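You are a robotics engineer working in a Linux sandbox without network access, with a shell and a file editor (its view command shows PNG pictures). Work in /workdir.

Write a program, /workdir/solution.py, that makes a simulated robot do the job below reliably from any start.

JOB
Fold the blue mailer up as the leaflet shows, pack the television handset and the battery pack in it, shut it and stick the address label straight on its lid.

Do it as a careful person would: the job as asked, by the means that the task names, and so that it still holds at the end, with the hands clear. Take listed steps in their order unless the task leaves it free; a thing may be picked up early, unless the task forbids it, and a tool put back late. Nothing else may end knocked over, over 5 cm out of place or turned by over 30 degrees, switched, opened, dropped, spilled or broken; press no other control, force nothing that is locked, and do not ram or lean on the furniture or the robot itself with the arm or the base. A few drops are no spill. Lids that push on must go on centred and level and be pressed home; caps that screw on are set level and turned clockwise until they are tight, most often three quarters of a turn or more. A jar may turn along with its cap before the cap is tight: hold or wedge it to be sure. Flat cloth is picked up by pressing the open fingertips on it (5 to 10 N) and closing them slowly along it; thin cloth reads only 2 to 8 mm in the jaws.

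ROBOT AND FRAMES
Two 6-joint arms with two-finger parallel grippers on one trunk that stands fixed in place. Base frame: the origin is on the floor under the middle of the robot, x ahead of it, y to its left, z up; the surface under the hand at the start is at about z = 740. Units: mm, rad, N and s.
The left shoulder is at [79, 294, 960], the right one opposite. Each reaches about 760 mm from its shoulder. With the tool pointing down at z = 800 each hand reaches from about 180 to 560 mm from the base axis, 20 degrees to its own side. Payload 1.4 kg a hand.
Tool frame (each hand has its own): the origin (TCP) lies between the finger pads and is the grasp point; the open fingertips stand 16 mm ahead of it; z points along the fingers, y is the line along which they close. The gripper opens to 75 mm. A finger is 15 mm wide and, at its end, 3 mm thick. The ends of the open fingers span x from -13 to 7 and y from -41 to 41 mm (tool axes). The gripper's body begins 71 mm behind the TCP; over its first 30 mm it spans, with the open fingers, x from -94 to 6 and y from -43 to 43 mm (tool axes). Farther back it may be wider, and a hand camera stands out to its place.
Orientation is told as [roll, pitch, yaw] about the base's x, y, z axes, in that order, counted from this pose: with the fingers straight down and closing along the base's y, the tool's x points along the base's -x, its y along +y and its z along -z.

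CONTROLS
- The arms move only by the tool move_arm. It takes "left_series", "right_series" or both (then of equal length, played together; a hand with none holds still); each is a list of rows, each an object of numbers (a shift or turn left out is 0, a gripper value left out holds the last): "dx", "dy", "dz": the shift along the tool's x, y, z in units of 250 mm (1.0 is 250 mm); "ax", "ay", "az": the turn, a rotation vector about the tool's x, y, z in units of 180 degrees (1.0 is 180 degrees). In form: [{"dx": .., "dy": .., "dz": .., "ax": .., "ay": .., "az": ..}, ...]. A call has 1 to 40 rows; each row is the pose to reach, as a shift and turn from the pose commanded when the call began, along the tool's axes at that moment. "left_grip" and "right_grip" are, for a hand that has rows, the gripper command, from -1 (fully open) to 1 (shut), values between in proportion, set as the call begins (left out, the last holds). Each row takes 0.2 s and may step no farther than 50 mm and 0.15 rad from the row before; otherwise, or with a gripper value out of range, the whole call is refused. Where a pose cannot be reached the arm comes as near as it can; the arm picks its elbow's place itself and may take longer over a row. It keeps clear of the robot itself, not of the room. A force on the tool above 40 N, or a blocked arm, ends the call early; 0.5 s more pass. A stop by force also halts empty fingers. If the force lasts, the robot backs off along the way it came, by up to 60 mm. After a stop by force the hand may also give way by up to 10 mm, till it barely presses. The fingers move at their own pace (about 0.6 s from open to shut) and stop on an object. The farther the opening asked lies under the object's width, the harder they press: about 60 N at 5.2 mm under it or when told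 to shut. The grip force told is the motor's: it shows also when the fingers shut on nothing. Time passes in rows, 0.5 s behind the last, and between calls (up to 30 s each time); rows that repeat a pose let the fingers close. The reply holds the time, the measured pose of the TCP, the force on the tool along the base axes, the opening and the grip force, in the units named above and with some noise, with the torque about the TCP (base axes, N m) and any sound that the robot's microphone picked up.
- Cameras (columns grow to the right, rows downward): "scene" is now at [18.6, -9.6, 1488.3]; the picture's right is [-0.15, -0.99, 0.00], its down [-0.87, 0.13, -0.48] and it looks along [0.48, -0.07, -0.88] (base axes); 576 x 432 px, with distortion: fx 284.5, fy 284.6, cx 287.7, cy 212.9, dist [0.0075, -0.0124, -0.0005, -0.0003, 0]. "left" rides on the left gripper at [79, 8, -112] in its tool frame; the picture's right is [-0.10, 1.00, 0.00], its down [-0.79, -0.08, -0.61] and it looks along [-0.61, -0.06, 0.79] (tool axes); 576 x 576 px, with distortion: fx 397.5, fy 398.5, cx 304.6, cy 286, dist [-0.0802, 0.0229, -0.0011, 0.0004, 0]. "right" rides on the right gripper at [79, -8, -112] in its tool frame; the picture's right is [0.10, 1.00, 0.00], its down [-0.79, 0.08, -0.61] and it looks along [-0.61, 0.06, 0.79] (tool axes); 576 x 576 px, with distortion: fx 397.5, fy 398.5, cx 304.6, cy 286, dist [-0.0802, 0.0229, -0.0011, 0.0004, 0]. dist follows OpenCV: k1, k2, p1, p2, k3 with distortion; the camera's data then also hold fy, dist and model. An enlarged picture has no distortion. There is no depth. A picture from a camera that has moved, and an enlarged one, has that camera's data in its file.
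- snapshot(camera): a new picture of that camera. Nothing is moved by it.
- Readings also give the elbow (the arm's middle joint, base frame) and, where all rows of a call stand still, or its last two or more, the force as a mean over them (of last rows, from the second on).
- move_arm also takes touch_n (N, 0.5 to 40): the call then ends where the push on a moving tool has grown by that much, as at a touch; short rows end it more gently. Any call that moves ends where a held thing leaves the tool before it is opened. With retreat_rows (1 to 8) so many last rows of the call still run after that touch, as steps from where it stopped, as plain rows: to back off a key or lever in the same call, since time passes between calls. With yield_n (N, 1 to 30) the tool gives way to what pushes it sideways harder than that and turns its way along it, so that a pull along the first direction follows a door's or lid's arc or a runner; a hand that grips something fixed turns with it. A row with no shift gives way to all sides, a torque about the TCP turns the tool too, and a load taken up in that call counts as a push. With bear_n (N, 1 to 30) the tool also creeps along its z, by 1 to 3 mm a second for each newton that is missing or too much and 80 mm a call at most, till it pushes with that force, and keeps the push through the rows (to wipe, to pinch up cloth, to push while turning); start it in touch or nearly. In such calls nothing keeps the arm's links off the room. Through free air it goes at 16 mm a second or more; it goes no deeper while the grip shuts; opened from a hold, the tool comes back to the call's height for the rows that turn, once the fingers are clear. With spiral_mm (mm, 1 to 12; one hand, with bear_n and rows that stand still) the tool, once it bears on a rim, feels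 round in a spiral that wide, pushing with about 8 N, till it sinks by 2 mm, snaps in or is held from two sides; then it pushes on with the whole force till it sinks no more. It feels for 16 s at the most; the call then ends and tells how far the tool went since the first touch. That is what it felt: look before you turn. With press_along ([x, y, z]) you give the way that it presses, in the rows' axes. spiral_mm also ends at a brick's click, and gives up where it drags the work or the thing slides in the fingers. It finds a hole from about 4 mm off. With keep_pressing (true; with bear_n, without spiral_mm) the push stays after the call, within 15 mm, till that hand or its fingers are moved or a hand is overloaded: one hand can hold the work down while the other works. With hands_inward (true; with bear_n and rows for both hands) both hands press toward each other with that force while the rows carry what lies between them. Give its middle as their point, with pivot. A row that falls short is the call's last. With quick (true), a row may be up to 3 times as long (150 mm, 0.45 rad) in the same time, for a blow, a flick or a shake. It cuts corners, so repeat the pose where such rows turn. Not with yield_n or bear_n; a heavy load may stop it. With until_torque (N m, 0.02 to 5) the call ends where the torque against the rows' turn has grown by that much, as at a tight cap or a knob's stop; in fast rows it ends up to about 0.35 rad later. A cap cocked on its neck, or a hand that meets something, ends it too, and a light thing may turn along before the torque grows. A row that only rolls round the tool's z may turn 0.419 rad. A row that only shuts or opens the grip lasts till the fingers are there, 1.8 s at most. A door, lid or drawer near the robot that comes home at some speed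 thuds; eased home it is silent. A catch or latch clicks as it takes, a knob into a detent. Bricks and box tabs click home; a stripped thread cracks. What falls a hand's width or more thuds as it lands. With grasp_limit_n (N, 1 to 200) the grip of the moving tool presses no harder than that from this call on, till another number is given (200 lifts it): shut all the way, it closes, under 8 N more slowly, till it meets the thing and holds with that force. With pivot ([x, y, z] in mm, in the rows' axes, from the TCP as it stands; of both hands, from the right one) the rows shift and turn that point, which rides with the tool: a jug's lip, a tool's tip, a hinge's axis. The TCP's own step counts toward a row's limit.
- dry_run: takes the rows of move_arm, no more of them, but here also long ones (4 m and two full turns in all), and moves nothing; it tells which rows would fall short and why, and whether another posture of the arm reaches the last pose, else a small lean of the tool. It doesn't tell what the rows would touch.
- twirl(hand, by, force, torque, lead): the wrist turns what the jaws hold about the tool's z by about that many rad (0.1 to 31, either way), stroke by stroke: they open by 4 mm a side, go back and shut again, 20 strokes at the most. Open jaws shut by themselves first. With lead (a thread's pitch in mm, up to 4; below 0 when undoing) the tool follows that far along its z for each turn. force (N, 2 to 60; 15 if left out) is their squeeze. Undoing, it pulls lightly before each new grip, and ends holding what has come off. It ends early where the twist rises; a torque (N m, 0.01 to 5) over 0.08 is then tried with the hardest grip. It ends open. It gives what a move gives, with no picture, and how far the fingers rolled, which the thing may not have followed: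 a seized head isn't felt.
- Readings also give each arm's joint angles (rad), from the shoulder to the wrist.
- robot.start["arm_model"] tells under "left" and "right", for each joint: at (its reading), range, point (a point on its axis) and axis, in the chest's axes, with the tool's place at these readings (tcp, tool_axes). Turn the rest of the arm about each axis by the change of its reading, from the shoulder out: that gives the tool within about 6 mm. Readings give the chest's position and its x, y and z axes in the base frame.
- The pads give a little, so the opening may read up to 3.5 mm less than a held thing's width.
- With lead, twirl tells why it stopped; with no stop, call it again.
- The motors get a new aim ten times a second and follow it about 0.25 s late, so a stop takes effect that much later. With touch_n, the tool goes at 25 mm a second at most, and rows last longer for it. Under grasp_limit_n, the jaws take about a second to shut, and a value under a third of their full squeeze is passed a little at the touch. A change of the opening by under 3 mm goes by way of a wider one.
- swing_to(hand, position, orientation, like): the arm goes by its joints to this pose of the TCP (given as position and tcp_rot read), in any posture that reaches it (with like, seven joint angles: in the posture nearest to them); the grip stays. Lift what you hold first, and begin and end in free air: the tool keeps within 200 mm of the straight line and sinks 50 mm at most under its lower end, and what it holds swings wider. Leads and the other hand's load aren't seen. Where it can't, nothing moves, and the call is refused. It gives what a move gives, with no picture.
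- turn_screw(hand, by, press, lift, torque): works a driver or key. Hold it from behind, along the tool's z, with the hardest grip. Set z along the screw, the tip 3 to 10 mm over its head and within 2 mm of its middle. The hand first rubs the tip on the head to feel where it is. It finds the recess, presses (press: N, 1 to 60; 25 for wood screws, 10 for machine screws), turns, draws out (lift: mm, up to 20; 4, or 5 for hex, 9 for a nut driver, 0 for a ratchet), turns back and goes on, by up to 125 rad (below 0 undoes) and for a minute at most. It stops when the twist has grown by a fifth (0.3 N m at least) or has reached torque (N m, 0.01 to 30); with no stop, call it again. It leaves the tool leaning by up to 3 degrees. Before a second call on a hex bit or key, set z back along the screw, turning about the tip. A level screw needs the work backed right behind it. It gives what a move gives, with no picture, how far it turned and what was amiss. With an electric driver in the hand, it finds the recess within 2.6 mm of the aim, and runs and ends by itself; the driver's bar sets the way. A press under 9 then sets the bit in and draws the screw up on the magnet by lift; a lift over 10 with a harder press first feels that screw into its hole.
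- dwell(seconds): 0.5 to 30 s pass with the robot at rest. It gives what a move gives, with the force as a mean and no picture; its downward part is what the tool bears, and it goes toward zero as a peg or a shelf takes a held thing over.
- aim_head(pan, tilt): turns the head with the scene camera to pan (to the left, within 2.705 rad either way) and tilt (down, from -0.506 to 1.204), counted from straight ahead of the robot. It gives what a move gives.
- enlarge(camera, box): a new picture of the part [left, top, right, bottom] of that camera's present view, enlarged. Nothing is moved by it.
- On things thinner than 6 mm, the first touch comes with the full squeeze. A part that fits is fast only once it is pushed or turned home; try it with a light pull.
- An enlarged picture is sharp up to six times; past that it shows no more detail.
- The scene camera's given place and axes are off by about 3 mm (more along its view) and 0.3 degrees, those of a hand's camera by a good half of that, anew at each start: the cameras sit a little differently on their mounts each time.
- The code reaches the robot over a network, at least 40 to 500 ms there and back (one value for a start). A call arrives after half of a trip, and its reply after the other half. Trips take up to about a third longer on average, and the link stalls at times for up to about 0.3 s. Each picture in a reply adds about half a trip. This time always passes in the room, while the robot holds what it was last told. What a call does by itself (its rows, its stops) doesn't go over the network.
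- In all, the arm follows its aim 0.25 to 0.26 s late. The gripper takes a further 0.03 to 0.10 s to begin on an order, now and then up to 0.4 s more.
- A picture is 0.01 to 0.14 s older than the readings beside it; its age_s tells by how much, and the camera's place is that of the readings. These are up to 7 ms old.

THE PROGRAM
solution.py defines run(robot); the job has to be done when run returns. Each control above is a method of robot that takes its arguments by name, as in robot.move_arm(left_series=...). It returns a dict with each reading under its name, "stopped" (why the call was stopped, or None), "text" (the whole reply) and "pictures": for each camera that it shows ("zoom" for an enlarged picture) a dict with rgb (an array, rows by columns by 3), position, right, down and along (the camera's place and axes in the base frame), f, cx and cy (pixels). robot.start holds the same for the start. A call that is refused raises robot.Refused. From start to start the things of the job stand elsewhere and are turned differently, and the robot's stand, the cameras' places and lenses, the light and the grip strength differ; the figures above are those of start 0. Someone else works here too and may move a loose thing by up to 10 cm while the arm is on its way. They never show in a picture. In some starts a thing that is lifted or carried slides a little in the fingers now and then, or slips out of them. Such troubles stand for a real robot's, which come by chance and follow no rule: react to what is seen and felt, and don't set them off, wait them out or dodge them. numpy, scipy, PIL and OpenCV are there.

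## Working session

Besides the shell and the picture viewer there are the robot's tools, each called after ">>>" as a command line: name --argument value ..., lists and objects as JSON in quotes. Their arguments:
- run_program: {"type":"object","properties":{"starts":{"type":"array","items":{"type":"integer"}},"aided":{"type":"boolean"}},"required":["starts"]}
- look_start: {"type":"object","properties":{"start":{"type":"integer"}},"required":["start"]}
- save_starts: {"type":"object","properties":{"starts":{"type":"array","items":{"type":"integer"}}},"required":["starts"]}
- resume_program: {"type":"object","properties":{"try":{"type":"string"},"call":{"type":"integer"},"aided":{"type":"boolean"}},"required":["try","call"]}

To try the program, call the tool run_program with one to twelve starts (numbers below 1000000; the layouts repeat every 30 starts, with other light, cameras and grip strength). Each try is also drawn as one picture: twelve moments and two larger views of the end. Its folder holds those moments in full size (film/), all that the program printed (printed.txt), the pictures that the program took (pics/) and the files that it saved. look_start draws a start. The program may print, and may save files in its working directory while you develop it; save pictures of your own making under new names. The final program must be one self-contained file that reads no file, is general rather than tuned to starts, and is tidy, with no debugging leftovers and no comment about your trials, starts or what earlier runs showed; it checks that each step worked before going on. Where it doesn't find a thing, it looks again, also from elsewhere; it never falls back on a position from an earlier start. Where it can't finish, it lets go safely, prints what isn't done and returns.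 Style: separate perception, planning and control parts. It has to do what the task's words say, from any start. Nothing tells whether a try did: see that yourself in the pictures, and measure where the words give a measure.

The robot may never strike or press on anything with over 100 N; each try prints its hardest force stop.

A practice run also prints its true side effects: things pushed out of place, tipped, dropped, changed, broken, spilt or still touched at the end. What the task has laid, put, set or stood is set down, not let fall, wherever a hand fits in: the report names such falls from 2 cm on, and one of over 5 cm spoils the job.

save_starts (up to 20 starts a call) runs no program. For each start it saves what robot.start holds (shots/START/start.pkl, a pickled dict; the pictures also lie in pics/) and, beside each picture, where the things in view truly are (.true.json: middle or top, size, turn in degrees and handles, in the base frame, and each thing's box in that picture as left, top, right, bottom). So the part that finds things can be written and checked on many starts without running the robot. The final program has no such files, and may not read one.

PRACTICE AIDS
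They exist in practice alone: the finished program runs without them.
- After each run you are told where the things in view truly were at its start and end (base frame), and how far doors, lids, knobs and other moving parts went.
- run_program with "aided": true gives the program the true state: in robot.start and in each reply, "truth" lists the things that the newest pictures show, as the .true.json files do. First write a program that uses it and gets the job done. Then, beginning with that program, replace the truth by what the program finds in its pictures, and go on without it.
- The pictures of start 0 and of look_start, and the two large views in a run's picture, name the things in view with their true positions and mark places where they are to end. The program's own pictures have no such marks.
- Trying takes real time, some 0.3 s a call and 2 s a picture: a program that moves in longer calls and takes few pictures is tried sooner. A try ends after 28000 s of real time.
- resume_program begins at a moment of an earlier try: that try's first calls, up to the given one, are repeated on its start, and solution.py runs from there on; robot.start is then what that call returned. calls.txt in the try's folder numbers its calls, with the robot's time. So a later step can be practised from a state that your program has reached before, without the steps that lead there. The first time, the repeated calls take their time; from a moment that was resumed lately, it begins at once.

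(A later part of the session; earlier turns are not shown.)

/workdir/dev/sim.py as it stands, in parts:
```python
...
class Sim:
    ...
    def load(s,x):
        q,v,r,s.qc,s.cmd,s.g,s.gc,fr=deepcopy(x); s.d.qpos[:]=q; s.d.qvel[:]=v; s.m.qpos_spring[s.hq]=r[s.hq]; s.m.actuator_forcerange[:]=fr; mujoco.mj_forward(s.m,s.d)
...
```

```bash
cd /workdir && cat dev/h.py dev/sim.py dev/clear.py dev/sheet.py dev/build.py
```

```text
import glob
open('/tmp/all.py','w').write(''.join(open(f).read() for f in sorted(glob.glob('/workdir/src/*.py'))))
for f_ in ['/tmp/all.py','/workdir/dev/dev.py','/workdir/dev/sim.py','/workdir/dev/aided.py']: exec(compile(open(f_).read(),f_,'exec'))
from PIL import Image,ImageDraw
DEV['echo']=True
ITEMS=[('television handset',(136,42,18),Place(380,380,30),.11,(30,30,30)),('battery pack',(60,45,16),Place(520,360,10),.08,(230,200,30))]
def film(sim,calls=None,n=12,eye=(-250,-420,330),at=(0,20,50),cols=4,size=(380,300),f=560,out='/workdir/pics/s.png',place=None,times=None):
    F=[x for x in sim.frames if calls is None or calls[0]<=x[1]<=calls[1]]; P=place or sim.place()[0]; ims=[]
    for i in (np.linspace(0,len(F)-1,n).round().astype(int) if times is None else [np.argmin([abs(x[0]-t) for x in F]) for t in times]):
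        im=Image.fromarray(sim.draw(P.world(eye),P.world(at),size,f,F[i][2])); ImageDraw.Draw(im).text((3,3),f'[{F[i][1]}] {F[i][0]:.1f}',fill=(200,0,0),font_size=14); ims.append(np.array(im))
    while len(ims)%cols: ims.append(ims[0]*0)
    Image.fromarray(np.vstack([np.hstack(ims[k:k+cols]) for k in range(0,len(ims),cols)])).save(out)
class Eyes:
    def __init__(s,body): pass
def keep(sim,j,name):
    pickle.dump((sim.save(),{s:(tuple(h.told[:4]),vars(h.told.way),h.sag) for s,h in j.hands.items()}),open(f'/tmp/state_{name}.pkl','wb'))
def back(sim,j,name):
    st,H=pickle.load(open(f'/tmp/state_{name}.pkl','rb')); sim.load(st); r=sim.reply()
    for s,h in j.hands.items(): h.read(r); h.told=Row(*H[s][0],Way(**H[s][1])); h.sag=H[s][2]
    j.look()
exec(open('/workdir/dev/clear.py').read())
DEV['quiet']=('park','aided_look','reach','bear')
"""My own rough physics model (from measurements) with the robot's call interface."""
import mujoco, pickle, time
from copy import deepcopy
from scipy.spatial import ConvexHull
def nm(k): return k if isinstance(k,str) else k[0].replace(' ','_')+('R' if k[1]>0 else 'L')
TRUTHNAME={'front':'front wall','back':'back wall','lid':'lid','flap':'tuck flap'}
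for s_,w_ in((1,'right'),(-1,'left')):
    for k_,t_ in(('front ear','front ear'),('back ear','back ear'),('wing','lid wing'),('outer','outer wall'),('top','wall top'),('inner','inner wall')): TRUTHNAME[k_,s_]=w_+' '+t_
def S(a,k=1e-3): return ' '.join(f'{x*k:.6g}' for x in np.ravel(a))
def QU(R): return S(np.roll(Rotation.from_matrix(R).as_quat(),1),1)
def finger_pieces(s):
    L=[(16,-6,8,3),(0,-19.5,8,6),(-15,-32,8,8),(-36,-50,9,15),(-58,-90,10,22)]
    return [np.array([(x,s*y,z) for z,a,b,t in L[i:i+2] for x in(a,b) for y in(0,t)],float) for i in range(4)]
def cyl(c0,c1,r,n=12):
    c0,c1=np.array(c0,float),np.array(c1,float); z=unit(c1-c0); x=unit(np.cross(z,[.3,.5,.81])); y=np.cross(z,x)
    return np.array([c+r*(x*cos(a)+y*sin(a)) for c in(c0,c1) for a in np.arange(n)*360/n])
def box(lo,hi): return np.array([(x,y,z) for x in(lo[0],hi[0]) for y in(lo[1],hi[1]) for z in(lo[2],hi[2])],float)
def hand_pieces(side):
    return {'body':box((-94,-43,-90),(6,43,-60)),'motor':cyl((-44,0,-88),(-44,0,-170),35),'stick':cyl((0,0,-105),(85,-8*side,-125),7,6),
            'cam':(box((-21,-21,-25),(21,21,2))@turn(V,-37.6).T+(79,-8*side,-112))}
class Refused(Exception): pass
class Sim:
    Refused=Refused
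    def __init__(s,place,items=(),feeder=None,mu=(1.0,0.5,0.4),seed=0,kk=1.0,neg=140):
        st=pickle.load(open('/workdir/shots/7/start.pkl','rb')); s.model=st['arm_model']; s.shapes=[]; meshes=[]
        def geom(name,body,P,col,cls,mass=None):
            meshes.append(f'<mesh name="{name}" vertex="{S(P)}" inertia="convex"/>'); s.shapes.append((name,body,P,col))
            return f'<geom name="{name}" type="mesh" mesh="{name}" class="{cls}" '+(f'mass="{mass}"' if mass else '')+'/>'
        s.arms={h:Arm(s.model[h],vec(0,0,960)) for h in('left','right')}; X=''; act=''; excl=''
        for side in SIDES:
            h=HAND_NAME[side]; A=s.arms[h]; close=''
            for j in range(6):
                X+=f'<body name="{h}{j}" gravcomp="1"><joint name="{h}{j}" pos="{S(A.points[j])}" axis="{S(A.axes[j],1)}" ref="{A.home[j]}" range="{A.low[j]} {A.high[j]}" armature="{.032 if j<3 else .002}" damping="{5 if j<3 else 1.2}" frictionloss="{[.35,1.05,.95,.07,.07,.07][j]}" solimpfriction=".99 .999 .001" solreffriction=".004 1"/>'
                X+=f'<inertial pos="{S((A.points[j]+A.points[min(j+1,5)])/2)}" mass="{[.3,1.4,1,.45,.4,.3][j]}" diaginertia=".001 .001 .001"/>'; close+='</body>'
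                act+=f'<position joint="{h}{j}" kp="{80 if j<3 else 10}"/>'
                if j in(1,2): X+=geom(f'{h}_link{j}',f'{h}{j}',cyl(A.points[j],A.points[j+1],34),(225,225,225),h)
                if j==3:
                    X+=geom(f'{h}_wrist',f'{h}{j}',cyl(A.points[3]-A.axes[3]*35,A.points[3]+A.axes[3]*35,34),(70,70,70),h)
                    X+=geom(f'{h}_wrist2',f'{h}{j}',cyl(A.tcp+A.tool@(-44,0,-166)+A.axes[4]*-35,A.tcp+A.tool@(-44,0,-166)+A.axes[4]*55,33),(70,70,70),h)
            X+=f'<body name="{h}tool" pos="{S(A.tcp)}" quat="{QU(A.tool)}" gravcomp="1">'
            for n,P in hand_pieces(side).items(): X+=geom(f'{h}_{n}',h+'tool',P,(90,90,90),h,.08)
            for f in(1,-1):
                X+=f'<body name="{h}f{f}" gravcomp="1"><joint name="{h}f{f}" type="slide" axis="0 {f} 0" range="0 .0375" solreflimit=".004 1" solimplimit=".99 .999 .001" armature=".3" damping="60"/>'
                for i,P in enumerate(finger_pieces(f)): X+=geom(f'{h}_f{"+" if f>0 else "-"}{i}',f'{h}f{f}',P,(140,120,110),h,.01)
                X+='</body>'; act+=f'<position joint="{h}f{f}" kp="23000" forcerange="-60 60"/>'
            X+='</body>'+close
        def slab(out,panel,name):
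            P=out.copy()
            lines=[PANELS[k] for k in PANELS if PANELS[k].parent==name]+([panel] if panel.parent else [])
            for L in lines:
                n=np.cross(L.axis,UP); d=(P-L.hinge)@n; sg=np.sign(d.mean())
                P+=np.where(np.abs(d)<.5,sg*1.15,0)[:,None]*n
            return np.vstack([P+UP*1.1,P-UP*1.1])
        def body(k):
            p=PANELS[k]; n=nm(k); o=''
            area=abs(np.cross(p.outline,np.roll(p.outline,-1,0))[:,2].sum())/2; m=area*.5e-6
            if p.parent is None:
                o+=f'<body name="base" pos="{S(place.origin)}" quat="{QU(place.axes)}"><freejoint name="box"/>'
                parts=[((-89.5,-52.9),(89.5,52.9))]+[((min(a*93,a*97.2),-52.9),(max(a*93,a*97.2),52.9)) for a in(1,-1)]
                for i,(lo,hi) in enumerate(parts): o+=geom(f'base{i}','base',box((*lo,0),(*hi,2.2)),(60,110,190),'card',m if i==0 else 1e-4)
            else:
                d=(p.outline-p.hinge)@np.cross(p.axis,UP); on=p.outline[np.abs(d)<.5]@p.axis; K=kk*.25*(on.max()-on.min())/108
                o+=f'<body name="{n}"><joint name="{n}" pos="{S(p.hinge)}" axis="{S(p.axis,1)}" range="{np.radians(-neg)} {np.radians(140)}" stiffness="{K}" damping="{K*.03}" frictionloss="{K*.017}" armature="2e-5" solreflimit=".004 1" solimplimit=".97 .99 .001"/>'
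                o+=geom(n,n,slab(p.outline,p,k),(60,110,190),'card',m)
                if k[0]=='inner':
                    for a in(1,-1): o+=geom(f'{n}tab{a}',n,np.array([(k[1]*u,a*v,w) for u,v in((224,17),(227.3,19.5),(227.3,36.5),(224,39)) for w in(0,2.2)]),(220,220,240),'card',1e-5)
            return o+''.join(body(c) for c in PANELS if PANELS[c].parent==k)+'</body>'
        X+=body('base'); s.items=items
        for name,size,pl,mass,col in items:
            n=name.split()[0]; X+=f'<body name="{n}" pos="{S(pl.origin+UP*size[2]/2)}" quat="{QU(pl.axes)}"><freejoint/>'+geom(n,n,box(-np.array(size)/2,np.array(size)/2),col,'item',mass)+'</body>'
        X+=geom('plate','world',box((-100,-450,800),(150,450,848)),(50,50,55),'plate')
        if feeder: X+=geom('feeder','world',feeder.world(box((-60,-60,0),(60,60,75))),(40,40,50),'item')
        s.shapes.append(('table','world',box((150,-550,730),(800,550,740)),(130,150,135)))
        xml=f'''<mujoco><compiler angle="radian" autolimits="true"/><option timestep=".002" integrator="implicitfast" cone="elliptic" impratio="10"><flag multiccd="enable"/></option>
<default><geom solref=".004 1" solimp=".97 .995 .001" condim="3"/>
<default class="left"><geom contype="1" conaffinity="14" friction="{mu[0]}" priority="2"/></default><default class="right"><geom contype="2" conaffinity="13" friction="{mu[0]}" priority="2"/></default>
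<default class="card"><geom contype="4" conaffinity="7" friction="{mu[2]}"/></default><default class="item"><geom contype="4" conaffinity="7" friction=".6" priority="1"/></default><default class="plate"><geom contype="8" conaffinity="0"/></default></default>
<asset>{''.join(meshes)}</asset><worldbody><geom name="table" type="plane" pos="0 0 .74" size="2 2 1" contype="4" conaffinity="7" friction="{mu[1]}" priority="1"/>{X}</worldbody>
<equality>{''.join(f'<joint joint1="{h}f1" joint2="{h}f-1" solref=".004 1" solimp=".99 .999 .001"/>' for h in s.arms)}</equality>
<contact><exclude body1="leftf1" body2="leftf-1"/>{''.join(f'<exclude body1="{nm(("outer",a))}" body2="{nm(("inner",a))}"/>' for a in SIDES)}</contact><actuator>{act}</actuator></mujoco>'''
        s.m=mujoco.MjModel.from_xml_string(xml); s.d=mujoco.MjData(s.m); m=s.m
        s.jq={h:np.array([m.joint(f'{h}{j}').qposadr[0] for j in range(6)]) for h in s.arms}; s.ja={'right':np.arange(6),'left':np.arange(8,14)}
        s.keys=[k for k in PANELS if k!='base']; s.hq=np.array([m.joint(nm(k)).qposadr[0] for k in s.keys])
        s.qc={h:A.home.copy() for h,A in s.arms.items()}; s.cmd={h:A.pose(A.home) for h,A in s.arms.items()}; s.g={h:.0375 for h in s.arms}; s.gc=dict(s.g)
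        for h in s.arms:
            for f in(1,-1): s.d.qpos[m.joint(f'{h}f{f}').qposadr[0]]=.0375
        s.frames=[]; s.seen={}; s.n=0; s.rec=False; s.verbose=True; s.run(0.1,None); s.start=dict(s.reply(),arm_model=s.model)
    def save(s): return deepcopy((s.d.qpos.copy(),s.d.qvel.copy(),s.m.qpos_spring.copy(),s.qc,s.cmd,s.g,s.gc,s.m.actuator_forcerange.copy()))
    def load(s,x):
        q,v,r,s.qc,s.cmd,s.g,s.gc,fr=deepcopy(x); s.d.qpos[:]=q; s.d.qvel[:]=v; s.m.qpos_spring[s.hq]=r[s.hq]; s.m.actuator_forcerange[:]=fr; mujoco.mj_forward(s.m,s.d)
    def set_angles(s,A):
        for k,a in A.items(): i=s.hq[s.keys.index(k)]; s.d.qpos[i]=s.m.qpos_spring[i]=np.radians(a)
    def run(s,T,path):
        m,d=s.m,s.d; f=np.zeros(6)
        for i in range(int(round(T/.02))):
            for h in s.arms:
                if path and h in path:
                    Q=path[h]; t=np.clip((i*.02-.15)/.2,0,len(Q)-1); k=min(int(t),len(Q)-2); s.qc[h]=Q[k]+(Q[k+1]-Q[k])*(t-k)
                d.ctrl[s.ja[h]]=s.qc[h]; s.gc[h]+=np.clip(s.g[h]-s.gc[h],-.0013,.0013); d.ctrl[s.ja[h][-1]+1:s.ja[h][-1]+3]=s.gc[h]
            mujoco.mj_step(m,d,10)
            q=d.qpos[s.hq]; r=m.qpos_spring[s.hq]; y=np.radians(12)
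            sg=np.sign(q); aq=np.abs(q); ar=r*sg; on=(aq>y)&(aq-ar>y)
            ar=np.where(on,np.maximum(ar,.55*(aq-y)),ar); ar=np.where(on&(.68*(aq-y)>ar),ar+(.68*(aq-y)-ar)*.02/5,ar); m.qpos_spring[s.hq]=np.where(on,ar*sg,r)
            if i%3==0:
                for c in range(d.ncon):
                    a,b=m.geom(d.contact.geom1[c]).name,m.geom(d.contact.geom2[c]).name
                    if b.startswith(('left','right')) and not a.startswith(('left','right')): a,b=b,a
                    if a.startswith(('left','right')):
                        mujoco.mj_contactForce(m,d,c,f); s.seen[a,b]=max(s.seen.get((a,b),0),np.linalg.norm(f[:3]))
            if s.rec and i%10==0: s.frames.append((d.time,s.n,d.qpos.copy()))
    def place(s):
        b=s.d.body('base'); R=b.xmat.reshape(3,3); return Place(*(b.xpos[:2]*1000),np.degrees(np.arctan2(R[1,0],R[0,0]))),np.degrees(np.arccos(min(1,R[2,2])))
    def angles(s): return dict(zip(s.keys,np.degrees(s.d.qpos[s.hq])))
    def reply(s):
        pl,tilt=s.place(); r={'t':round(s.d.time,1),'stopped':None,'text':'','pictures':{},'chest position':[0,0,960.]}
        r['truth']=[{'name':'blue mailer','centre':[pl.x,pl.y,741],'yaw':pl.yaw,'tilt':round(tilt)}]+[{'name':'blue mailer '+TRUTHNAME[k],'now':a} for k,a in s.angles().items()]
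        for name,*_ in s.items:
            b=s.d.body(name.split()[0]); R=b.xmat.reshape(3,3); r['truth'].append({'name':name,'centre':(b.xpos*1000).round(1).tolist(),'yaw':np.degrees(np.arctan2(R[1,0],R[0,0])),'tilt':round(np.degrees(np.arccos(min(1,R[2,2]))))})
        for h,A in s.arms.items():
            q=s.d.qpos[s.jq[h]]; p,R=A.pose(q); w=-np.linalg.solve(A.jacobian(q,np.zeros(3)).T,(s.qc[h]-q)*np.r_[[8e4]*3,[1e4]*3])
            r.update({h+'_position':p,h+'_tcp_rot':Rotation.from_matrix(R@TOOL_DOWN).as_euler('xyz'),h+'_joint angles':np.insert(q,2,0),h+'_wrist_force':w[:3],h+'_torque':w[3:]/1000,
                      h+'_finger_gap':sum(s.d.joint(f'{h}f{f}').qpos[0] for f in(1,-1))*1000,h+'_grasp_force':abs(s.d.actuator_force[s.ja[h][-1]+1])})
        return r
    def move_arm(s,left_series=None,right_series=None,left_grip=None,right_grip=None,grasp_limit_n=None,**k):
        path={}; s.n+=1
        for h,rows,g in(('left',left_series,left_grip),('right',right_series,right_grip)):
            if not rows: continue
            p0,R0=s.cmd[h]; Q=[s.qc[h]]; prev=(p0,R0); assert len(rows)<=40
            for r in rows:
                p=p0+R0@vec(*(r.get(a,0) for a in('dx','dy','dz')))*250; R=R0@rotation(vec(*(r.get(a,0) for a in('ax','ay','az')))*np.pi)
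                assert np.linalg.norm(p-prev[0])<=50 and np.linalg.norm(rotvec(R@prev[1].T))<=.15; prev=(p,R)
                q,e=s.arms[h].solve(p,R,Q[-1]); Q.append(q)
                if e>1: print('SIM falls short',h,p.round(),round(e,1))
            s.cmd[h]=prev; path[h]=Q; n=len(rows)
            if g is not None: s.g[h]=(1-g)/2*.0375-(.0026 if g==1 else 0)
            if grasp_limit_n: a=s.ja[h][-1]+1; s.m.actuator_forcerange[a:a+2]=(-min(60,grasp_limit_n),60)
        s.run(n*.2+.7,path); return s.reply()
    def dwell(s,seconds): s.n+=1; s.run(seconds,None); return s.reply()
    def snapshot(s,camera): return {'truth':s.reply()['truth'],'pictures':{},'text':'','stopped':None}
    def contacts(s):
        o={}
        for (a,b),f in s.seen.items():
            if f>.3 and not(a[:5]==b[:5]): o.setdefault(a.replace('left_','L.').replace('right_','R.'),[]).append(f'{b}:{f:.0f}')
        s.seen={}; return ' '.join(f'{a}>{",".join(v)}' for a,v in sorted(o.items()))
    def draw(s,eye,at,size=(400,300),f=520,qpos=None):
        d=s.d
        if qpos is not None: d=mujoco.MjData(s.m); d.qpos[:]=qpos; mujoco.mj_kinematics(s.m,d)
        eye=np.array(eye,float); z=unit(at-eye); x=unit(np.cross(z,UP)); C=np.array([x,np.cross(z,x),z]); Wd,H=size
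        im=np.full((H,Wd,3),245,np.uint8); Z=np.zeros((H,Wd)); ID=np.zeros((H,Wd),np.int32); gx,gy=np.meshgrid((np.arange(Wd)-Wd/2)/f,(np.arange(H)-H/2)/f); fid=0
        for name,body,P,col in s.shapes:
            if name=='plate' or 'link1' in name: continue
            b=d.body(body); Pw=P@b.xmat.reshape(3,3).T+b.xpos*1000; Pc=(Pw-eye)@C.T
            if Pc[:,2].min()<20 and name!='table': continue
            hull=ConvexHull(Pc); eqs=np.unique(hull.equations.round(4),axis=0)
            for e in eqs:
                if e[3]<=0: continue
                on=Pc[np.abs(Pc@e[:3]+e[3])<.15]
                if len(on)<3: continue
                mask=np.zeros((H,Wd),np.uint8)
                if name=='table':
                    if abs((e[:3]@C)[2])<.9: continue
                    mask[:]=1
                else: cv2.fillConvexPoly(mask,cv2.convexHull((on[:,:2]/on[:,2:]*f+(Wd/2,H/2)).round().astype(np.int32)),1)
                yy,xx=np.nonzero(mask); inv=np.clip(-(gx[yy,xx]*e[0]+gy[yy,xx]*e[1]+e[2])/e[3],0 if name=='table' else 1/on[:,2].max(),1 if name=='table' else 1/on[:,2].min()); k=inv>Z[yy,xx]; yy,xx=yy[k],xx[k]
                Z[yy,xx]=inv[k]; im[yy,xx]=np.array(col)*(.65+.35*((e[:3]@C)@unit(vec(-.3,-.4,.85)))); fid+=1; ID[yy,xx]=fid if name[:4] not in('left','righ') else hash(name)%9999+1000
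        im[(ID!=np.roll(ID,1,0))|(ID!=np.roll(ID,1,1))]//=2
        return im
"""clearances of a hand pose in my model (design aid)"""
def pose_sim(sim,place,angles):
    sim.d.qpos[sim.hq]=np.radians([angles.get(k,0) for k in sim.keys]); a=sim.m.joint('box').qposadr[0]
    sim.d.qpos[a:a+3]=place.origin/1000; sim.d.qpos[a+3:a+7]=np.roll(Rotation.from_matrix(place.axes).as_quat(),1)
def put(sim,side,way,gap=0,q0=None):
    h=HAND_NAME[side]; A=sim.arms[h]; q,e=A.solve(way.tcp,way.axes,A.home if q0 is None else q0)
    if e>1:
        q=A.home
        H=Way(*A.pose(q),at=np.zeros(3))
        for s_ in(.25,.5,.75,1): w=H.toward(way,s_); q,e=A.solve(w.tcp,w.axes,q)
    sim.d.qpos[sim.jq[h]]=q
    for f in(1,-1): sim.d.qpos[sim.m.joint(f'{h}f{f}').qposadr[0]]=gap/2000
    return q,e,np.degrees(np.minimum(q-A.low,A.high-q))
def gaps_of(sim,side,skip=(),other=True,lim=40):
    m,d=sim.m,sim.d; mujoco.mj_kinematics(m,d); h=HAND_NAME[side]; out={}
    if not hasattr(sim,'gn'): sim.gn=[m.geom(i).name for i in range(m.ngeom)]
    for i,a in enumerate(sim.gn):
        if not a.startswith(h) or 'link1' in a: continue
        for k,b in enumerate(sim.gn):
            if b.startswith(h) or ('tab' in b and b!='table') or 'link1' in b or (not other and b.startswith(('left','right'))): continue
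            pa=a.split('_')[1]
            if any(pa.replace('+','').replace('-','') in s[0].split(',') and b.startswith(s[1]) for s in skip): continue
            if b!='table' and np.linalg.norm(d.geom_xpos[i]-d.geom_xpos[k])>m.geom_rbound[i]+m.geom_rbound[k]+lim/1000: continue
            x=mujoco.mj_geomDistance(m,d,i,k,lim/1000,None)*1000
            if x<lim-.1: key=(pa.replace('+','').replace('-',''),b); out[key]=min(out.get(key,99),x)
    return out
def report(sim,side,way,gap=0,skip=(),n=5,tag='',other=True):
    q,e,mar=put(sim,side,way,gap); g=gaps_of(sim,side,skip,other)
    print(tag,HAND_NAME[side][0],'REACH %.0f'%e if e>1 else '','jm%d=%.0f'%(mar.argmin()+1,mar.min()),' '.join(f'{a}>{b}:{x:.0f}' for (a,b),x in sorted(g.items(),key=lambda t:t[1])[:n]))
def search(sim,side,fway,grid,gap=0,skip=(),n=5,other=False,soft={'f0':8,'f1':5,'f2':2}):
    import itertools; res=[]
    for p in itertools.product(*grid):
        q,e,mar=put(sim,side,fway(*p),gap)
        if e>1 or mar.min()<6: continue
        g={k:x+soft.get(k[0],0) for k,x in gaps_of(sim,side,skip,other).items()}; k=min(g,key=g.get) if g else None
        res.append((round(g[k]) if g else 40,p,k,round(mar.min())))
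    res.sort(key=lambda r:-r[0]); print('  ',len(res),'ok;',' | '.join(f'{p} {c} {k and k[0]+">"+k[1]} jm{jm}' for c,p,k,jm in res[:n])); return res
def sweep(sim,P,states,skipL=(),skipR=(),gapL=0,gapR=0,tag=''):
    """states: list of (label, angles, leftway, rightway) -> worst margins, following the joints continuously"""
    q={LEFT:None,RIGHT:None}; worst={}
    def note(k,x,lab):
        if x<worst.get(k,(1e9,))[0]: worst[k]=(x,lab)
    for lab,A,wl,wr in states:
        pose_sim(sim,P,A)
        for s,w,gp in((LEFT,wl,gapL),(RIGHT,wr,gapR)):
            if w is None: put(sim,s,Job.parking(s)); continue
            arm=sim.arms[HAND_NAME[s]]; q[s],e,_=put(sim,s,w,gp,q[s]); n=HAND_NAME[s][0].upper()
            c=q[s]+arm.jacobian(q[s],w.at)[:3].T@w.force/STIFFNESS; mar=np.degrees(np.minimum(c-arm.low,arm.high-c))
            note(n+'j',mar.min()-e,f'{lab}:j{mar.argmin()+1}'); note(n+'T',trunk_gap(*arm.pose(c)),lab)
        for s,w,sk in((LEFT,wl,skipL),(RIGHT,wr,skipR)):
            if w is None: continue
            for k,x in gaps_of(sim,s,sk).items():
                if x!=0: note(HAND_NAME[s][0].upper()+'c',x,f'{lab}:{k[0]}>{k[1]}')
    print(tag,' '.join(f'{k}={x:.0f}({lab})' for k,(x,lab) in sorted(worst.items()) if x<40))
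    return worst
import sys,glob
from PIL import Image,ImageDraw
def sheet(files,out,cols=3,w=576):
    ims=[Image.open(f).convert('RGB') for f in files]
    ims=[i.resize((w,int(i.height*w/i.width)),Image.LANCZOS) for i in ims]
    h=max(i.height for i in ims); rows=(len(ims)+cols-1)//cols
    W=Image.new('RGB',(w*min(cols,len(ims)),h*rows))
    for k,(i,f) in enumerate(zip(ims,files)):
        ImageDraw.Draw(i).text((3,3),f.split('/')[-1][:-4],fill=(255,0,0),font_size=14); W.paste(i,((k%cols)*w,(k//cols)*h))
    W.save(out)
if __name__=='__main__':
    run=sorted(glob.glob('/workdir/runs/'+sys.argv[1]+'*'))[-1]
    cols=int(sys.argv[2]); w=int(sys.argv[3]); fs=[]
    for p in sys.argv[4:]: fs+=sorted(glob.glob(run+'/'+(p if '/' in p else 'pics/'+p)+'*.png'))
    sheet(fs,'/workdir/pics/s.png',cols,w); print(run,len(fs))
"""python3 dev/build.py [extra dev files...] -> solution.py ; 'final' strips development lines"""
import sys,glob,re
src=''.join(open(f).read() for f in sorted(glob.glob('/workdir/src/*.py')))
if sys.argv[1:]==['final']:
    src=''.join(l for l in src.splitlines(True) if not l.rstrip().endswith('# DEV'))
else:
    src+=open('/workdir/dev/dev.py').read()+''.join('\n'+open(f).read() for f in sys.argv[1:])
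compile(src,'solution.py','exec'); open('/workdir/solution.py','w').write(src); print(len(src.splitlines()),'lines')
```

```bash
cd /workdir && cat src/b_perception.py src/b_things.py; ls runs; cat runs/031*/log.txt | cut -c1-220 | tail -30
```

```text
# ======================================================================================
# Perception: pictures, the flat blank and the calibration of the hands against it
# ======================================================================================

CARD_TINT = 0.75            # log(blue / red) of the card, over that of the table


class Picture:
    """A picture with its camera's lens and place, and its colours measured against the table's."""

    def __init__(self, data):
        self.rgb = cv2.GaussianBlur(data["rgb"].astype(np.float32), (0, 0), 0.7)
        self.position = vec(*data["position"])
        self.axes = Rotation.from_matrix(
            np.column_stack([data["right"], data["down"], data["along"]])).as_matrix()
        self.focal = vec(data["f"], data.get("fy", data["f"]))
        self.centre = vec(data["cx"], data["cy"])
        self.distortion = data.get("dist", np.zeros(5))
        self.size = vec(*self.rgb.shape[1::-1])
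        self.reading = None
        red, green, blue = np.log(self.rgb + 6).transpose(2, 0, 1)
        layers = np.dstack([blue - red, 2 * green - red - blue, self.rgb.sum(2)])
        table = self._table_colour(layers)
        self.blue = (layers[..., 0] - table[0]) / CARD_TINT
        self.green = layers[..., 1] - table[1]
        self.light = layers[..., 2] / table[2]

    def _table_colour(self, layers):
        """The colour that the greener of the plain pixels on the table top have."""
        x, y = np.mgrid[270:640:4.0, -560:460:4.0]
        seen = self.sample(layers, self.project(np.stack([x, y, x * 0 + TABLE], -1))).reshape(-1, 3)
        plain = seen[(np.abs(seen[:, 0]) < 0.3) & (seen[:, 2] > 150) & (seen[:, 1] > 0.05)]
        if len(plain) < 30:
            return vec(0, 0.14, np.percentile(layers[..., 2], 80))
        return np.median(plain[plain[:, 1] >= np.percentile(plain[:, 1], 25)], 0)

    def moved(self, change):
        """The same picture with its camera shifted and turned (mm, rad)."""
        other = copy(self)
        other.position = self.position + change[:3]
        other.axes = rotation(change[3:]) @ self.axes
        return other

    def project(self, points):
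        local = (points - self.position) @ self.axes
        flat = np.clip(local[..., :2] / np.maximum(local[..., 2:], 1), -1.3, 1.3)
        k1, k2, p1, p2, k3 = self.distortion
        x, y = flat[..., 0], flat[..., 1]
        r2 = x * x + y * y
        gain = 1 + r2 * (k1 + r2 * (k2 + r2 * k3))
        bent = np.stack([x * gain + 2 * p1 * x * y + p2 * (r2 + 2 * x * x),
                         y * gain + 2 * p2 * x * y + p1 * (r2 + 2 * y * y)], -1)
        return bent * self.focal + self.centre

    def sample(self, layer, pixels):
        """A layer's values at pixels; not a number outside the picture."""
        pixels = pixels.astype(np.float32)
        return cv2.remap(layer, pixels[..., 0], pixels[..., 1], cv2.INTER_LINEAR,
                         borderMode=cv2.BORDER_CONSTANT, borderValue=np.nan)


class TopView:
    """A picture laid out on a level plane: rows run along x and columns along y."""

    def __init__(self, picture, height, cell, low=(100, -680), high=(860, 680)):
        self.low, self.cell = vec(*low), cell
        x, y = np.meshgrid(np.arange(low[0], high[0], cell), np.arange(low[1], high[1], cell),
                           indexing="ij")
        self.points = np.stack([x, y, np.full(x.shape, TABLE + height)], -1)
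        pixels = picture.project(self.points)
        self.blue, self.green, self.light = (
            picture.sample(layer, pixels) for layer in (picture.blue, picture.green, picture.light))
        self.card = self.blue > 0.5
        self.table = (np.abs(self.blue) < 0.2) & (self.green > -0.08) & (self.light > 0.5)


def blank_mask(yaw, cell, radius):
    """The flat blank turned by a yaw, on a square grid round the middle of its base."""
    mask = np.zeros((2 * radius + 1,) * 2, np.uint8)
    for panel in PANELS.values():
        corners = (panel.outline @ turn(UP, yaw).T)[:, 1::-1] / cell + radius
        cv2.fillPoly(mask, [np.round(corners * 16).astype(np.int32)], 1, shift=4)
    return mask


def match_blank(picture, near=None):
    """A coarse place of the flat blank, anywhere or near a given one; None if there is none."""
    cell, radius = 5.0, 62
    view = TopView(picture, CARD, cell)
    evidence = np.pad(view.card.astype(np.float32) - view.table, radius)
    allowed = np.ones(view.card.shape, bool)
    yaws = np.arange(-180, 180, 3.0)
    if near:
        allowed = np.linalg.norm(view.points - near.origin, axis=-1) < 70
        yaws = near.yaw + np.arange(-12, 13, 3.0)
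    best, place = 0.0, None
    for yaw in yaws:
        mask = blank_mask(yaw, cell, radius).astype(np.float32)
        template = 3 * mask - 2 * cv2.dilate(mask, np.ones((7, 7)))
        score = cv2.matchTemplate(evidence, template, cv2.TM_CCORR) * allowed / mask.sum()
        if score.max() > best:
            best, place = score.max(), Place(*view.points.reshape(-1, 3)[score.argmax(), :2], yaw)
    return place if best > (0.15 if near else 0.6) else None


def _rim():
    """Points along the flat blank's outer edge, and the directions away from the card."""
    mask = cv2.morphologyEx(blank_mask(0, 1.0, 300), cv2.MORPH_CLOSE, np.ones((7, 7)))
    points, normals = [], []
    for panel in PANELS.values():
        for a, b in zip(panel.outline, np.roll(panel.outline, -1, 0)):
            count = int(np.linalg.norm(b - a) / 6)
            normal = np.cross(unit(b - a), UP)
            for point in (a + (b - a) * (i + 0.5) / count for i in range(count)):
                u, v = (point + 5 * normal)[:2].round().astype(int) + 300
                at_tab = abs(point[0]) > 224 and 15 < abs(point[1]) < 41
                at_notch = abs(point[0]) < 12 and point[1] < 0
                if not (mask[u, v] or at_tab or at_notch):
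                    points.append(point)
                    normals.append(normal)
    return np.array(points), np.array(normals)


RIM_POINTS, RIM_NORMALS = _rim()


def find_rim(picture, place, reach):
    """Where the picture steps from card to table, across the rim and within `reach` px of it."""
    points = place.world(RIM_POINTS)
    pixels = picture.project(points)
    normals = unit(picture.project(place.world(RIM_POINTS + RIM_NORMALS)) - pixels + 1e-9)
    steps = np.arange(-reach - 4, reach + 4.1, 0.5)
    lines = pixels[:, None] + steps[:, None] * normals[:, None]
    blue, light = picture.sample(picture.blue, lines), picture.sample(picture.light, lines)
    valid = (blue[:, :-16] > 0.6) & (blue[:, 16:] < 0.35) & (light[:, 16:] > 0.55)
    fall = np.where(valid, blue[:, 6:-10] - blue[:, 10:-6], 0)
    found = fall.max(1) > 0.2
    near_peak = np.abs(np.arange(fall.shape[1]) - fall.argmax(1)[:, None]) <= 3
    weights = (np.maximum(fall, 0) * near_peak)[found]
    shifts = weights @ steps[8:-8] / weights.sum(1)
    return points[found], pixels[found] + shifts[:, None] * normals[found], normals[found]


def fit_blank(picture, place):
    """The place of the flat blank, refined from a coarse one; None if it does not fit."""
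    for reach in (14, 7, 3):
        points, targets, normals = find_rim(picture, place, reach)
        if len(points) < 60:
            return None
        local = place.local(points)
        fit = least_squares(
            lambda p: ((picture.project(Place(*p).world(local)) - targets) * normals).sum(1),
            vec(place.x, place.y, place.yaw), loss="soft_l1", f_scale=1.0)
        place = Place(*fit.x)
    return place


Sighting = namedtuple("Sighting", "place position axes spread")


def sight_blank(picture, guess):
    """The camera's pose against the flat blank, as if that lay exactly at the guess."""
    coarse = match_blank(picture, guess)
    if coarse is None:
        return None
    twist = np.radians(guess.yaw - coarse.yaw) * UP
    change = np.r_[guess.world(coarse.local(picture.position)) - picture.position, twist]
    scale = vec(1, 1, 1, 0.004, 0.004, 0.004)

    def misfit(trial):
        off = ((picture.moved(trial).project(points) - targets) * normals).sum(1)
        return np.r_[off, trial / scale / 40]

    for reach in (30, 18, 10, 5, 3):
        points, targets, normals = find_rim(picture.moved(change), guess, reach)
        if len(points) < 30:
            return None
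        fit = least_squares(misfit, change, loss="soft_l1" if reach > 10 else "cauchy",
                            f_scale=max(0.7, reach / 8), x_scale=scale)
        change = fit.x
    if np.median(np.abs(fit.fun)) > 0.8:
        return None
    seen = picture.moved(change)
    return Sighting(guess, seen.position, seen.axes, 2 * np.linalg.inv(fit.jac.T @ fit.jac))


class Calibration:
    """How far the joints and the cameras' mounts are off, from sightings of the flat blank."""
    SCENE = 0
    MOUNT = {SCENE: slice(0, 6), RIGHT: slice(6, 12), LEFT: slice(12, 18)}
    JOINTS = {RIGHT: slice(18, 24), LEFT: slice(24, 30)}
    PRIOR = np.r_[2.5, 2.5, 4, [0.004] * 3, [1.2, 1.2, 1.8, 0.002, 0.002, 0.002] * 2,
                  [0.015, 0.015, 0.015, 0.06, 0.06, 0.06] * 2]
    NOISE = {SCENE: vec(0.3, 0.3, 0.3, 3e-4, 3e-4, 3e-4),
             RIGHT: vec(1, 1, 1, 0.005, 0.005, 0.005), LEFT: vec(1, 1, 1, 0.005, 0.005, 0.005)}

    def __init__(self, hands, pictures):
        self.hands = hands
        self.mounts = {}
        for side, hand in hands.items():
            picture = Picture(pictures[hand.name])
            self.mounts[side] = (hand.read_axes.T @ (picture.position - hand.read_tcp),
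                                 hand.read_axes.T @ picture.axes)
        self.values = np.zeros(30)
        self.places = []
        self.sightings = []

    def reading(self, camera, picture):
        """What the robot says of a camera's pose: the pose itself, or its arm's joints."""
        if camera == self.SCENE:
            return picture.position, picture.axes
        (shift, mount), hand = self.mounts[camera], self.hands[camera]
        axes = picture.axes @ mount.T
        return hand.arm.solve(picture.position - axes @ shift, axes, hand.joints)[0]

    def pose(self, camera, reading, values):
        if camera == self.SCENE:
            position, axes = reading
        else:
            tcp, tool_axes = self.hands[camera].arm.pose(reading + values[self.JOINTS[camera]])
            shift, mount = self.mounts[camera]
            position, axes = tcp + tool_axes @ shift, tool_axes @ mount
        error = values[self.MOUNT[camera]]
        return position + axes @ error[:3], axes @ rotation(error[3:])

    def picture(self, camera, data):
        """A picture with its camera's pose corrected."""
        picture = Picture(data)
        picture.reading = self.reading(camera, picture)
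        picture.position, picture.axes = self.pose(camera, picture.reading, self.values)
        return picture

    def learn(self, place, pictures):
        """Take in pictures of the blank lying near one place; tell how many each camera gave."""
        counts = dict.fromkeys(self.MOUNT, 0)
        for camera, picture in pictures:
            sighting = sight_blank(picture, place)
            if sighting:
                spread = sighting.spread + np.diag(self.NOISE[camera] ** 2)
                whiten = np.linalg.inv(np.linalg.cholesky(spread))
                self.sightings.append((len(self.places), camera, picture.reading, sighting, whiten))
                counts[camera] += 1
        self.places.append(vec(place.x, place.y, place.yaw))
        fit = least_squares(self._misfit, np.r_[self.values, np.ravel(self.places)],
                            loss="soft_l1", f_scale=2.0,
                            x_scale=np.r_[self.PRIOR, np.ones(3 * len(self.places))])
        self.values, self.places = fit.x[:30], list(fit.x[30:].reshape(-1, 3))
        for side, hand in self.hands.items():
            hand.recalibrate(self.values[self.JOINTS[side]])
        log("calibration", counts, np.degrees(self.values[18:]), self.values[:18] / self.PRIOR[:18], "rms", np.sqrt((fit.fun[:-30 - 3 * len(self.places)].reshape(-1, 6) ** 2).mean(1)), self.places)  # DEV
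        return counts

    def _misfit(self, unknowns):
        values, places, rows = unknowns[:30], unknowns[30:].reshape(-1, 3), []
        for index, camera, reading, seen, whiten in self.sightings:
            place = Place(*places[index])
            position, axes = self.pose(camera, reading, values)
            back = seen.place.axes @ place.axes.T
            rows.append(whiten @ np.r_[seen.place.world(place.local(position)) - seen.position,
                                       rotvec(back @ axes @ seen.axes.T)])
        return np.r_[np.ravel(rows), values / self.PRIOR, np.ravel(places - self.places) / 30]


# ======================================================================================
# Perception: the loose things
# ======================================================================================

Thing = namedtuple("Thing", "name length width bottom top")
HANDSET = Thing("television handset", 136, 42, 0, 17)
BATTERY = Thing("battery pack", 60, 45, 0, 16)
LABEL = Thing("address label", 85, 62, 75, 75)
FEEDER = Thing("label feeder", 122, 122, 0, 75)


def corners(thing, margin=0.0):
    """A thing's corners in its own frame, whose x runs along its length."""
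    x, y = thing.length / 2 + margin, thing.width / 2 + margin
    return np.array([(a * x, b * y, z) for z in (thing.top, thing.bottom)
                     for a, b in ((1, 1), (-1, 1), (-1, -1), (1, -1))], float)


def feeder_of(label):
    """The feeder's place from that of the label, whose x points to its free end."""
    return Place(*label.world(-40 * U)[:2], label.yaw)


def ramp(values, zero, one):
    return np.clip((values - zero) / (one - zero), 0, 1)


def outline_layer(picture, thing):
    """For each pixel, from 0 to 1, how far it may belong to the thing."""
    if thing is LABEL:
        return (ramp(picture.light - 2.5 * picture.green, 1.3, 1.55)
                * ramp(np.abs(picture.blue), 0.55, 0.35))
    foreign = [ramp(picture.green, -0.04, -0.11), ramp(picture.light, 0.6, 0.35),
               ramp(picture.blue, -0.25, -0.6)]
    return np.max(foreign, 0) * ramp(picture.blue, 0.45, 0.25)


def looks_like(picture, thing, place):
    """Whether the print and the surroundings at a place are those of the thing."""
    def share(mask, margin=-3.0, shift=0.0):
        face = place.world(corners(thing, margin)[:4] + shift * U)
        total, area = cover(mask.astype(np.float32), picture.project(face))
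        return total / max(area, 1)

    if thing is BATTERY:
        return share((picture.green > 0.3) & (picture.blue < -0.6)) > 0.5
    if thing is HANDSET:
        red = (picture.green < -0.3) & (picture.blue < -0.3)
        keys = picture.light > 1.2 * cv2.blur(picture.light, (15, 15))
        return 0.002 < share(red) < 0.1 and share(keys) > 0.03
    dark = (picture.light < 0.8) & (picture.blue < 0.5)
    return 0.02 < share(picture.light < 1.15) < 0.5 and share(dark, 20) - share(dark) / 3 > 0.3


def cover(layer, polygon):
    """The sum of a layer over a convex polygon, and the polygon's area."""
    low = np.clip(np.floor(polygon.min(0)).astype(int) - 1, 0, None)
    patch = layer[low[1]:max(int(polygon[:, 1].max()) + 3, 0),
                  low[0]:max(int(polygon[:, 0].max()) + 3, 0)]
    if patch.size == 0:
        return 0.0, 0.0
    fine = np.zeros(np.array(patch.shape) * 4, np.uint8)
    hull = cv2.convexHull(np.round(((polygon - low) * 4 + 1.5) * 16).astype(np.int32))
    cv2.fillConvexPoly(fine, hull, 255, shift=4)
    mask = cv2.resize(fine, patch.shape[::-1], interpolation=cv2.INTER_AREA) / 255
    return (mask * patch).sum(), mask.sum()


def climb(score, start, steps, rounds=5):
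    """Maximise a score by trying steps along each unknown, halving them round by round."""
    best, value = np.array(start, float), score(start)
    for size in 0.5 ** np.arange(rounds):
        for _ in range(8):
            before = value
            for move in np.vstack([steps, -steps]) * size:
                trial = score(best + move)
                if trial > value:
                    best, value = best + move, trial
            if value == before:
                break
    return best, value


def find_thing(picture, thing, near=None):
    """Where a thing lies (its yaw is that of its length, up to a half turn), or None."""
    layer = outline_layer(picture, thing)
    scale = picture.focal[0] / np.linalg.norm(picture.position - vec(400, 0, TABLE))
    layer = np.maximum(layer, _small_holes(layer, (50 * scale) ** 2))

    def score(p):
        total, area = cover(layer, picture.project(Place(*p).world(corners(thing))))
        return total - area / 2

    for guess in _candidates(picture, thing, layer, near):
        place = Place(*climb(score, guess, np.diag([4.0, 4.0, 4.0]))[0])
        outline = picture.project(place.world(corners(thing)))
        total, area = cover(layer, outline)
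        wide_total, wide_area = cover(layer, picture.project(place.world(corners(thing, 10))))
        whole = (outline > 0).all() and (outline < picture.size).all() and total > 0.82 * area
        alone = wide_total - total < 0.4 * (wide_area - area)
        if DEV.get("v"): print("   cand", thing.name, guess, whole, round(total / max(area, 1), 2), round((wide_total - total) / max(wide_area - area, 1), 2), looks_like(picture, thing, place))  # DEV
        if whole and alone and looks_like(picture, thing, place):
            return replace(place, yaw=180 + wrap(place.yaw, 180))
    return None


def _small_holes(layer, largest):
    labels, _ = ndimage.label(layer < 0.5)
    holes = (np.bincount(labels.ravel()) < largest)[labels] & (labels > 0)
    return cv2.dilate(holes.astype(np.float32), np.ones((3, 3)))


def _candidates(picture, thing, layer, near):
    """The few places where a patch of about the thing's shape stands out best."""
    cell, radius = 4.0, 24
    view = TopView(picture, thing.top, cell)
    layer = np.nan_to_num(picture.sample(layer, picture.project(view.points)), nan=0.6)
    layer = np.pad(layer, radius, constant_values=0.6)
    grid = np.stack(np.mgrid[-radius:radius + 1, -radius:radius + 1], -1) * cell
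    yaws, scores = np.arange(0, 180, 10.0), []
    for yaw in yaws:
        beyond = (np.abs(grid @ turn(UP, yaw)[:2, :2]) - corners(thing)[0, :2]).max(-1)
        inner, ring = beyond < 0, (beyond > 8) & (beyond < 24)
        template = (inner / inner.sum() - ring / ring.sum()).astype(np.float32)
        scores.append(cv2.matchTemplate(layer, template, cv2.TM_CCORR))
    best, turns = np.max(scores, 0), yaws[np.argmax(scores, 0)]
    if near:
        best[np.linalg.norm(view.points - near.origin, axis=-1) > 170] = 0
    best[view.points[..., 0] > (620 if thing is LABEL else 780)] = 0
    for _ in range(6):
        index = np.unravel_index(best.argmax(), best.shape)
        if best[index] < 0.45:
            return
        yield vec(*view.points[index][:2], turns[index])
        best[np.linalg.norm(view.points - view.points[index], axis=-1) < 50] = 0
002_start0
003_start0
004_start7
005_start7
006_start2
007_start2
008_start2
008_start7
009_start7
010_start7
011_start7
012_start7
013_start7
014_start7
015_start7
016_start7
017_start7
018_start7
019_start7
020_start7
021_start0
021_start1
021_start11
021_start16
021_start17
021_start18
021_start4
021_start5
021_start8
021_start9
022_start9
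023_start15
024_start15
025_start15
026_start15
027_start15
028_start15
029_start15
030_start15
031_start15
[54] scene<shot box(301,7,-88,t0) Lw=25
## wing box(301,7,-88,t0) Lw=25
[55] reach<lift_by_wing t=103 |r[  1 -17  14] F[2 0 2] g0 |l[-138  178   28] F[1 1 1] g42 box(301,7,-88,t0) Lw=25
[56] bear<lift_by_wing t=106 |r[  2 -17   5] F[ 1 -1 23] g0 box(301,7,-88,t0) Lw=25
[57] lift_by_wing<run t=108 |l[-100  177   16] F[0 3 0] g42 box(301,7,-88,t0) Lw=25
[58] lift_by_wing<run t=110 |l[-100  177   17] F[1 5 0] g2 box(301,7,-88,t0) Lw=47
[59] lift_by_wing<run t=114 |l[-107   45  124] F[-2  4  4] g2 box(300,7,-88,t0) B=91 L=-3 Lw=20
[60] lift_by_wing<run t=121 box(300,7,-88,t0) B=91 L=-3 Lw=20
[61] hook<lift_by_wing t=122 |l[-107   62  124] F[ 3  5 -3] g2 box(300,7,-88,t0) B=88 L=-12 Lw=20
[62] hand<hook box(300,7,-88,t0) B=88 L=-12 Lw=20
88 -12 [-2.5 -1.3  0.8]
[63] hook<lift_by_wing t=124 |l[-107   80  119] F[1 3 0] g2 box(300,7,-88,t0) B=80 L=-15 Lw=20
[64] hand<hook box(300,7,-88,t0) B=80 L=-15 Lw=20
88 -25 [ 3.3 -0.3 -0.9]
[65] hook<lift_by_wing t=126 |l[-108   72  119] F[ 2  8 -1] g2 box(300,7,-88,t0) B=87 L=-23 Lw=20
[66] hand<hook box(300,7,-88,t0) B=87 L=-23 Lw=20
100 -40 [7.1 0.6 0.7]
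[67] hook<lift_by_wing t=129 |l[-108   68  119] F[0 7 4] g2 box(300,7,-88,t0) B=91 L=-28 Lw=20
[68] hand<hook box(300,7,-88,t0) B=91 L=-28 Lw=20
112 -55 [14.5  1.1  4.1]
[69] hook<lift_by_wing t=133 |l[-108   66  118] F[-2  8  5] g2 box(299,7,-88,t0) B=94 L=-32 Lw=20
[70] scene<hook box(299,7,-88,t0) B=94 L=-32 Lw=20
[71] lift_by_wing<run t=136 |l[-107  139   87] F[-1 -4  0] g2 box(299,7,-88,t0) B=46 L=-13 Lw=28
[72] lift_by_wing<run t=137 |l[-108  140   87] F[0 0 0] g30 box(299,7,-88,t0) B=46 L=-13 Lw=25
[73] lift_by_wing<run t=139 |l[-151  137  114] F[ 1  0 -2] g30 box(299,7,-88,t0) B=46 L=-13 Lw=25
[74] lift_off<lift_by_wing t=141 |r[  0 -16  58] F[ 1  0 -2] g0 |l[-153  140  165] F[ 1 -3 -1] g30 box(299,7,-88,t0) B=46 L=-13 Lw=25
[75] park<run t=145 |r[338 -74 244] F[-1 -2  0] g0 |l[-321  -41  245] F[1 2 0] g30 box(299,7,-88,t0) B=46 L=-13 Lw=25
[76] scene<shot box(299,7,-88,t0) B=46 L=-13 Lw=25
## lift box(299,7,-88,t0) B=46 L=-13 Lw=25
real time 119
```

View /workdir/start0/pics/000_scene.png

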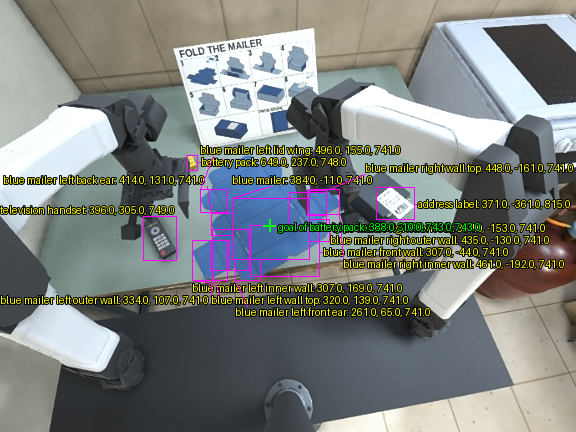

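```bash
cd /workdir && ls pics | head -50; for r in runs/0{10,11,12,13,14,15,16,17,18,19,20,22,23}*; do echo $r $(wc -l < $r/calls.txt); done; python3 -c "
import json
t=json.load(open('shots/7/pics/000_scene.true.json'))
for x in t['things']: print({k:v for k,v in x.items() if k!='box'})
" | cut -c1-330
```

```text
rect.png
s.png
sheet0.png
sheet1.png
runs/010_start7 38
runs/011_start7 10
runs/012_start7 10
runs/013_start7 28
runs/014_start7 58
runs/015_start7 111
runs/016_start7 16
runs/017_start7 85
runs/018_start7 19
runs/019_start7 41
runs/020_start7 39
runs/022_start9 35
runs/023_start15 51
{'name': 'blue mailer', 'centre': [387.0, -64.0, 741.0], 'size': [196.0, 108.0, 3.0], 'yaw': -100.0, 'tilt': 0, 'foot_top_z': [740.0, 743.0]}
{'name': 'television handset', 'centre': [358.0, 300.0, 749.0], 'size': [136.0, 42.0, 18.0], 'yaw': 136.0, 'tilt': 0, 'foot_top_z': [740.0, 758.0]}
{'name': 'blue mailer inside', 'top': [391.0, -65.0, 743.0], 'size': [152.0, 81.0], 'yaw': -100.0}
{'name': 'battery pack', 'centre': [279.0, 124.0, 748.0], 'size': [60.0, 45.0, 16.0], 'yaw': 176.0, 'tilt': 0, 'foot_top_z': [740.0, 756.0]}
{'name': 'address label', 'centre': [358.0, -464.0, 815.0], 'size': [62.0, 85.0, 0.0], 'yaw': -115.0, 'tilt': 0, 'foot_top_z': [814.0, 816.0]}
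{'name': 'blue mailer right front ear', 'centre': [285.0, -167.0, 741.0], 'handles': [[285.0, -185.0, 741.0]], 'moves': 'turns', 'axis': [-0.98, 0.17, 0.0], 'pivot': [287.0, -143.0, 741.0], 'now': -0.0, 'shut_open': [90.0, 0.0]}
{'name': 'blue mailer right outer wall', 'centre': [365.0, -191.0, 741.0], 'moves': 'turns', 'axis': [-0.98, 0.17, 0.0], 'pivot': [370.0, -161.0, 741.0], 'now': -0.0, 'shut_open': [90.0, 0.0]}
{'name': 'blue mailer front wall', 'centre': [304.0, -50.0, 741.0], 'moves': 'turns', 'axis': [0.17, 0.98, 0.0], 'pivot': [334.0, -55.0, 741.0], 'now': 0.0, 'shut_open': [90.0, 0.0]}
{'name': 'blue mailer right wall top', 'centre': [359.0, -225.0, 741.0], 'moves': 'turns', 'axis': [-0.98, 0.17, 0.0], 'pivot': [359.0, -221.0, 741.0], 'now': 0.0, 'shut_open': [90.0, 0.0]}
{'name': 'blue mailer right inner wall', 'centre': [353.0, -257.0, 741.0], 'handles': [[349.0, -279.0, 741.0]], 'moves': 'turns', 'axis': [-0.98, 0.17, 0.0], 'pivot': [358.0, -228.0, 741.0], 'now': 0.0, 'shut_open': [90.0, 0.0]}
{'name': 'blue mailer right back ear', 'centre': [448.0, -196.0, 741.0], 'handles': [[441.0, -213.0, 741.0]], 'moves': 'turns', 'axis': [-0.98, 0.17, 0.0], 'pivot': [454.0, -172.0, 741.0], 'now': 0.0, 'shut_open': [90.0, 0.0]}
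{'name': 'blue mailer left front ear', 'centre': [326.0, 67.0, 741.0], 'handles': [[333.0, 84.0, 741.0]], 'moves': 'turns', 'axis': [0.98, -0.17, 0.0], 'pivot': [319.0, 44.0, 741.0], 'now': -0.0, 'shut_open': [90.0, 0.0]}
{'name': 'blue mailer back wall', 'centre': [470.0, -79.0, 741.0], 'moves': 'turns', 'axis': [-0.17, -0.98, 0.0], 'pivot': [440.0, -74.0, 741.0], 'now': -0.0, 'shut_open': [90.0, 0.0]}
{'name': 'blue mailer left outer wall', 'centre': [409.0, 63.0, 741.0], 'moves': 'turns', 'axis': [0.98, -0.17, 0.0], 'pivot': [404.0, 33.0, 741.0], 'now': -0.0, 'shut_open': [90.0, 0.0]}
{'name': 'blue mailer left wall top', 'centre': [415.0, 96.0, 741.0], 'moves': 'turns', 'axis': [0.98, -0.17, 0.0], 'pivot': [415.0, 93.0, 741.0], 'now': 0.0, 'shut_open': [90.0, 0.0]}
{'name': 'blue mailer left inner wall', 'centre': [421.0, 129.0, 741.0], 'handles': [[425.0, 151.0, 741.0]], 'moves': 'turns', 'axis': [0.98, -0.17, 0.0], 'pivot': [416.0, 99.0, 741.0], 'now': 0.0, 'shut_open': [90.0, 0.0]}
```

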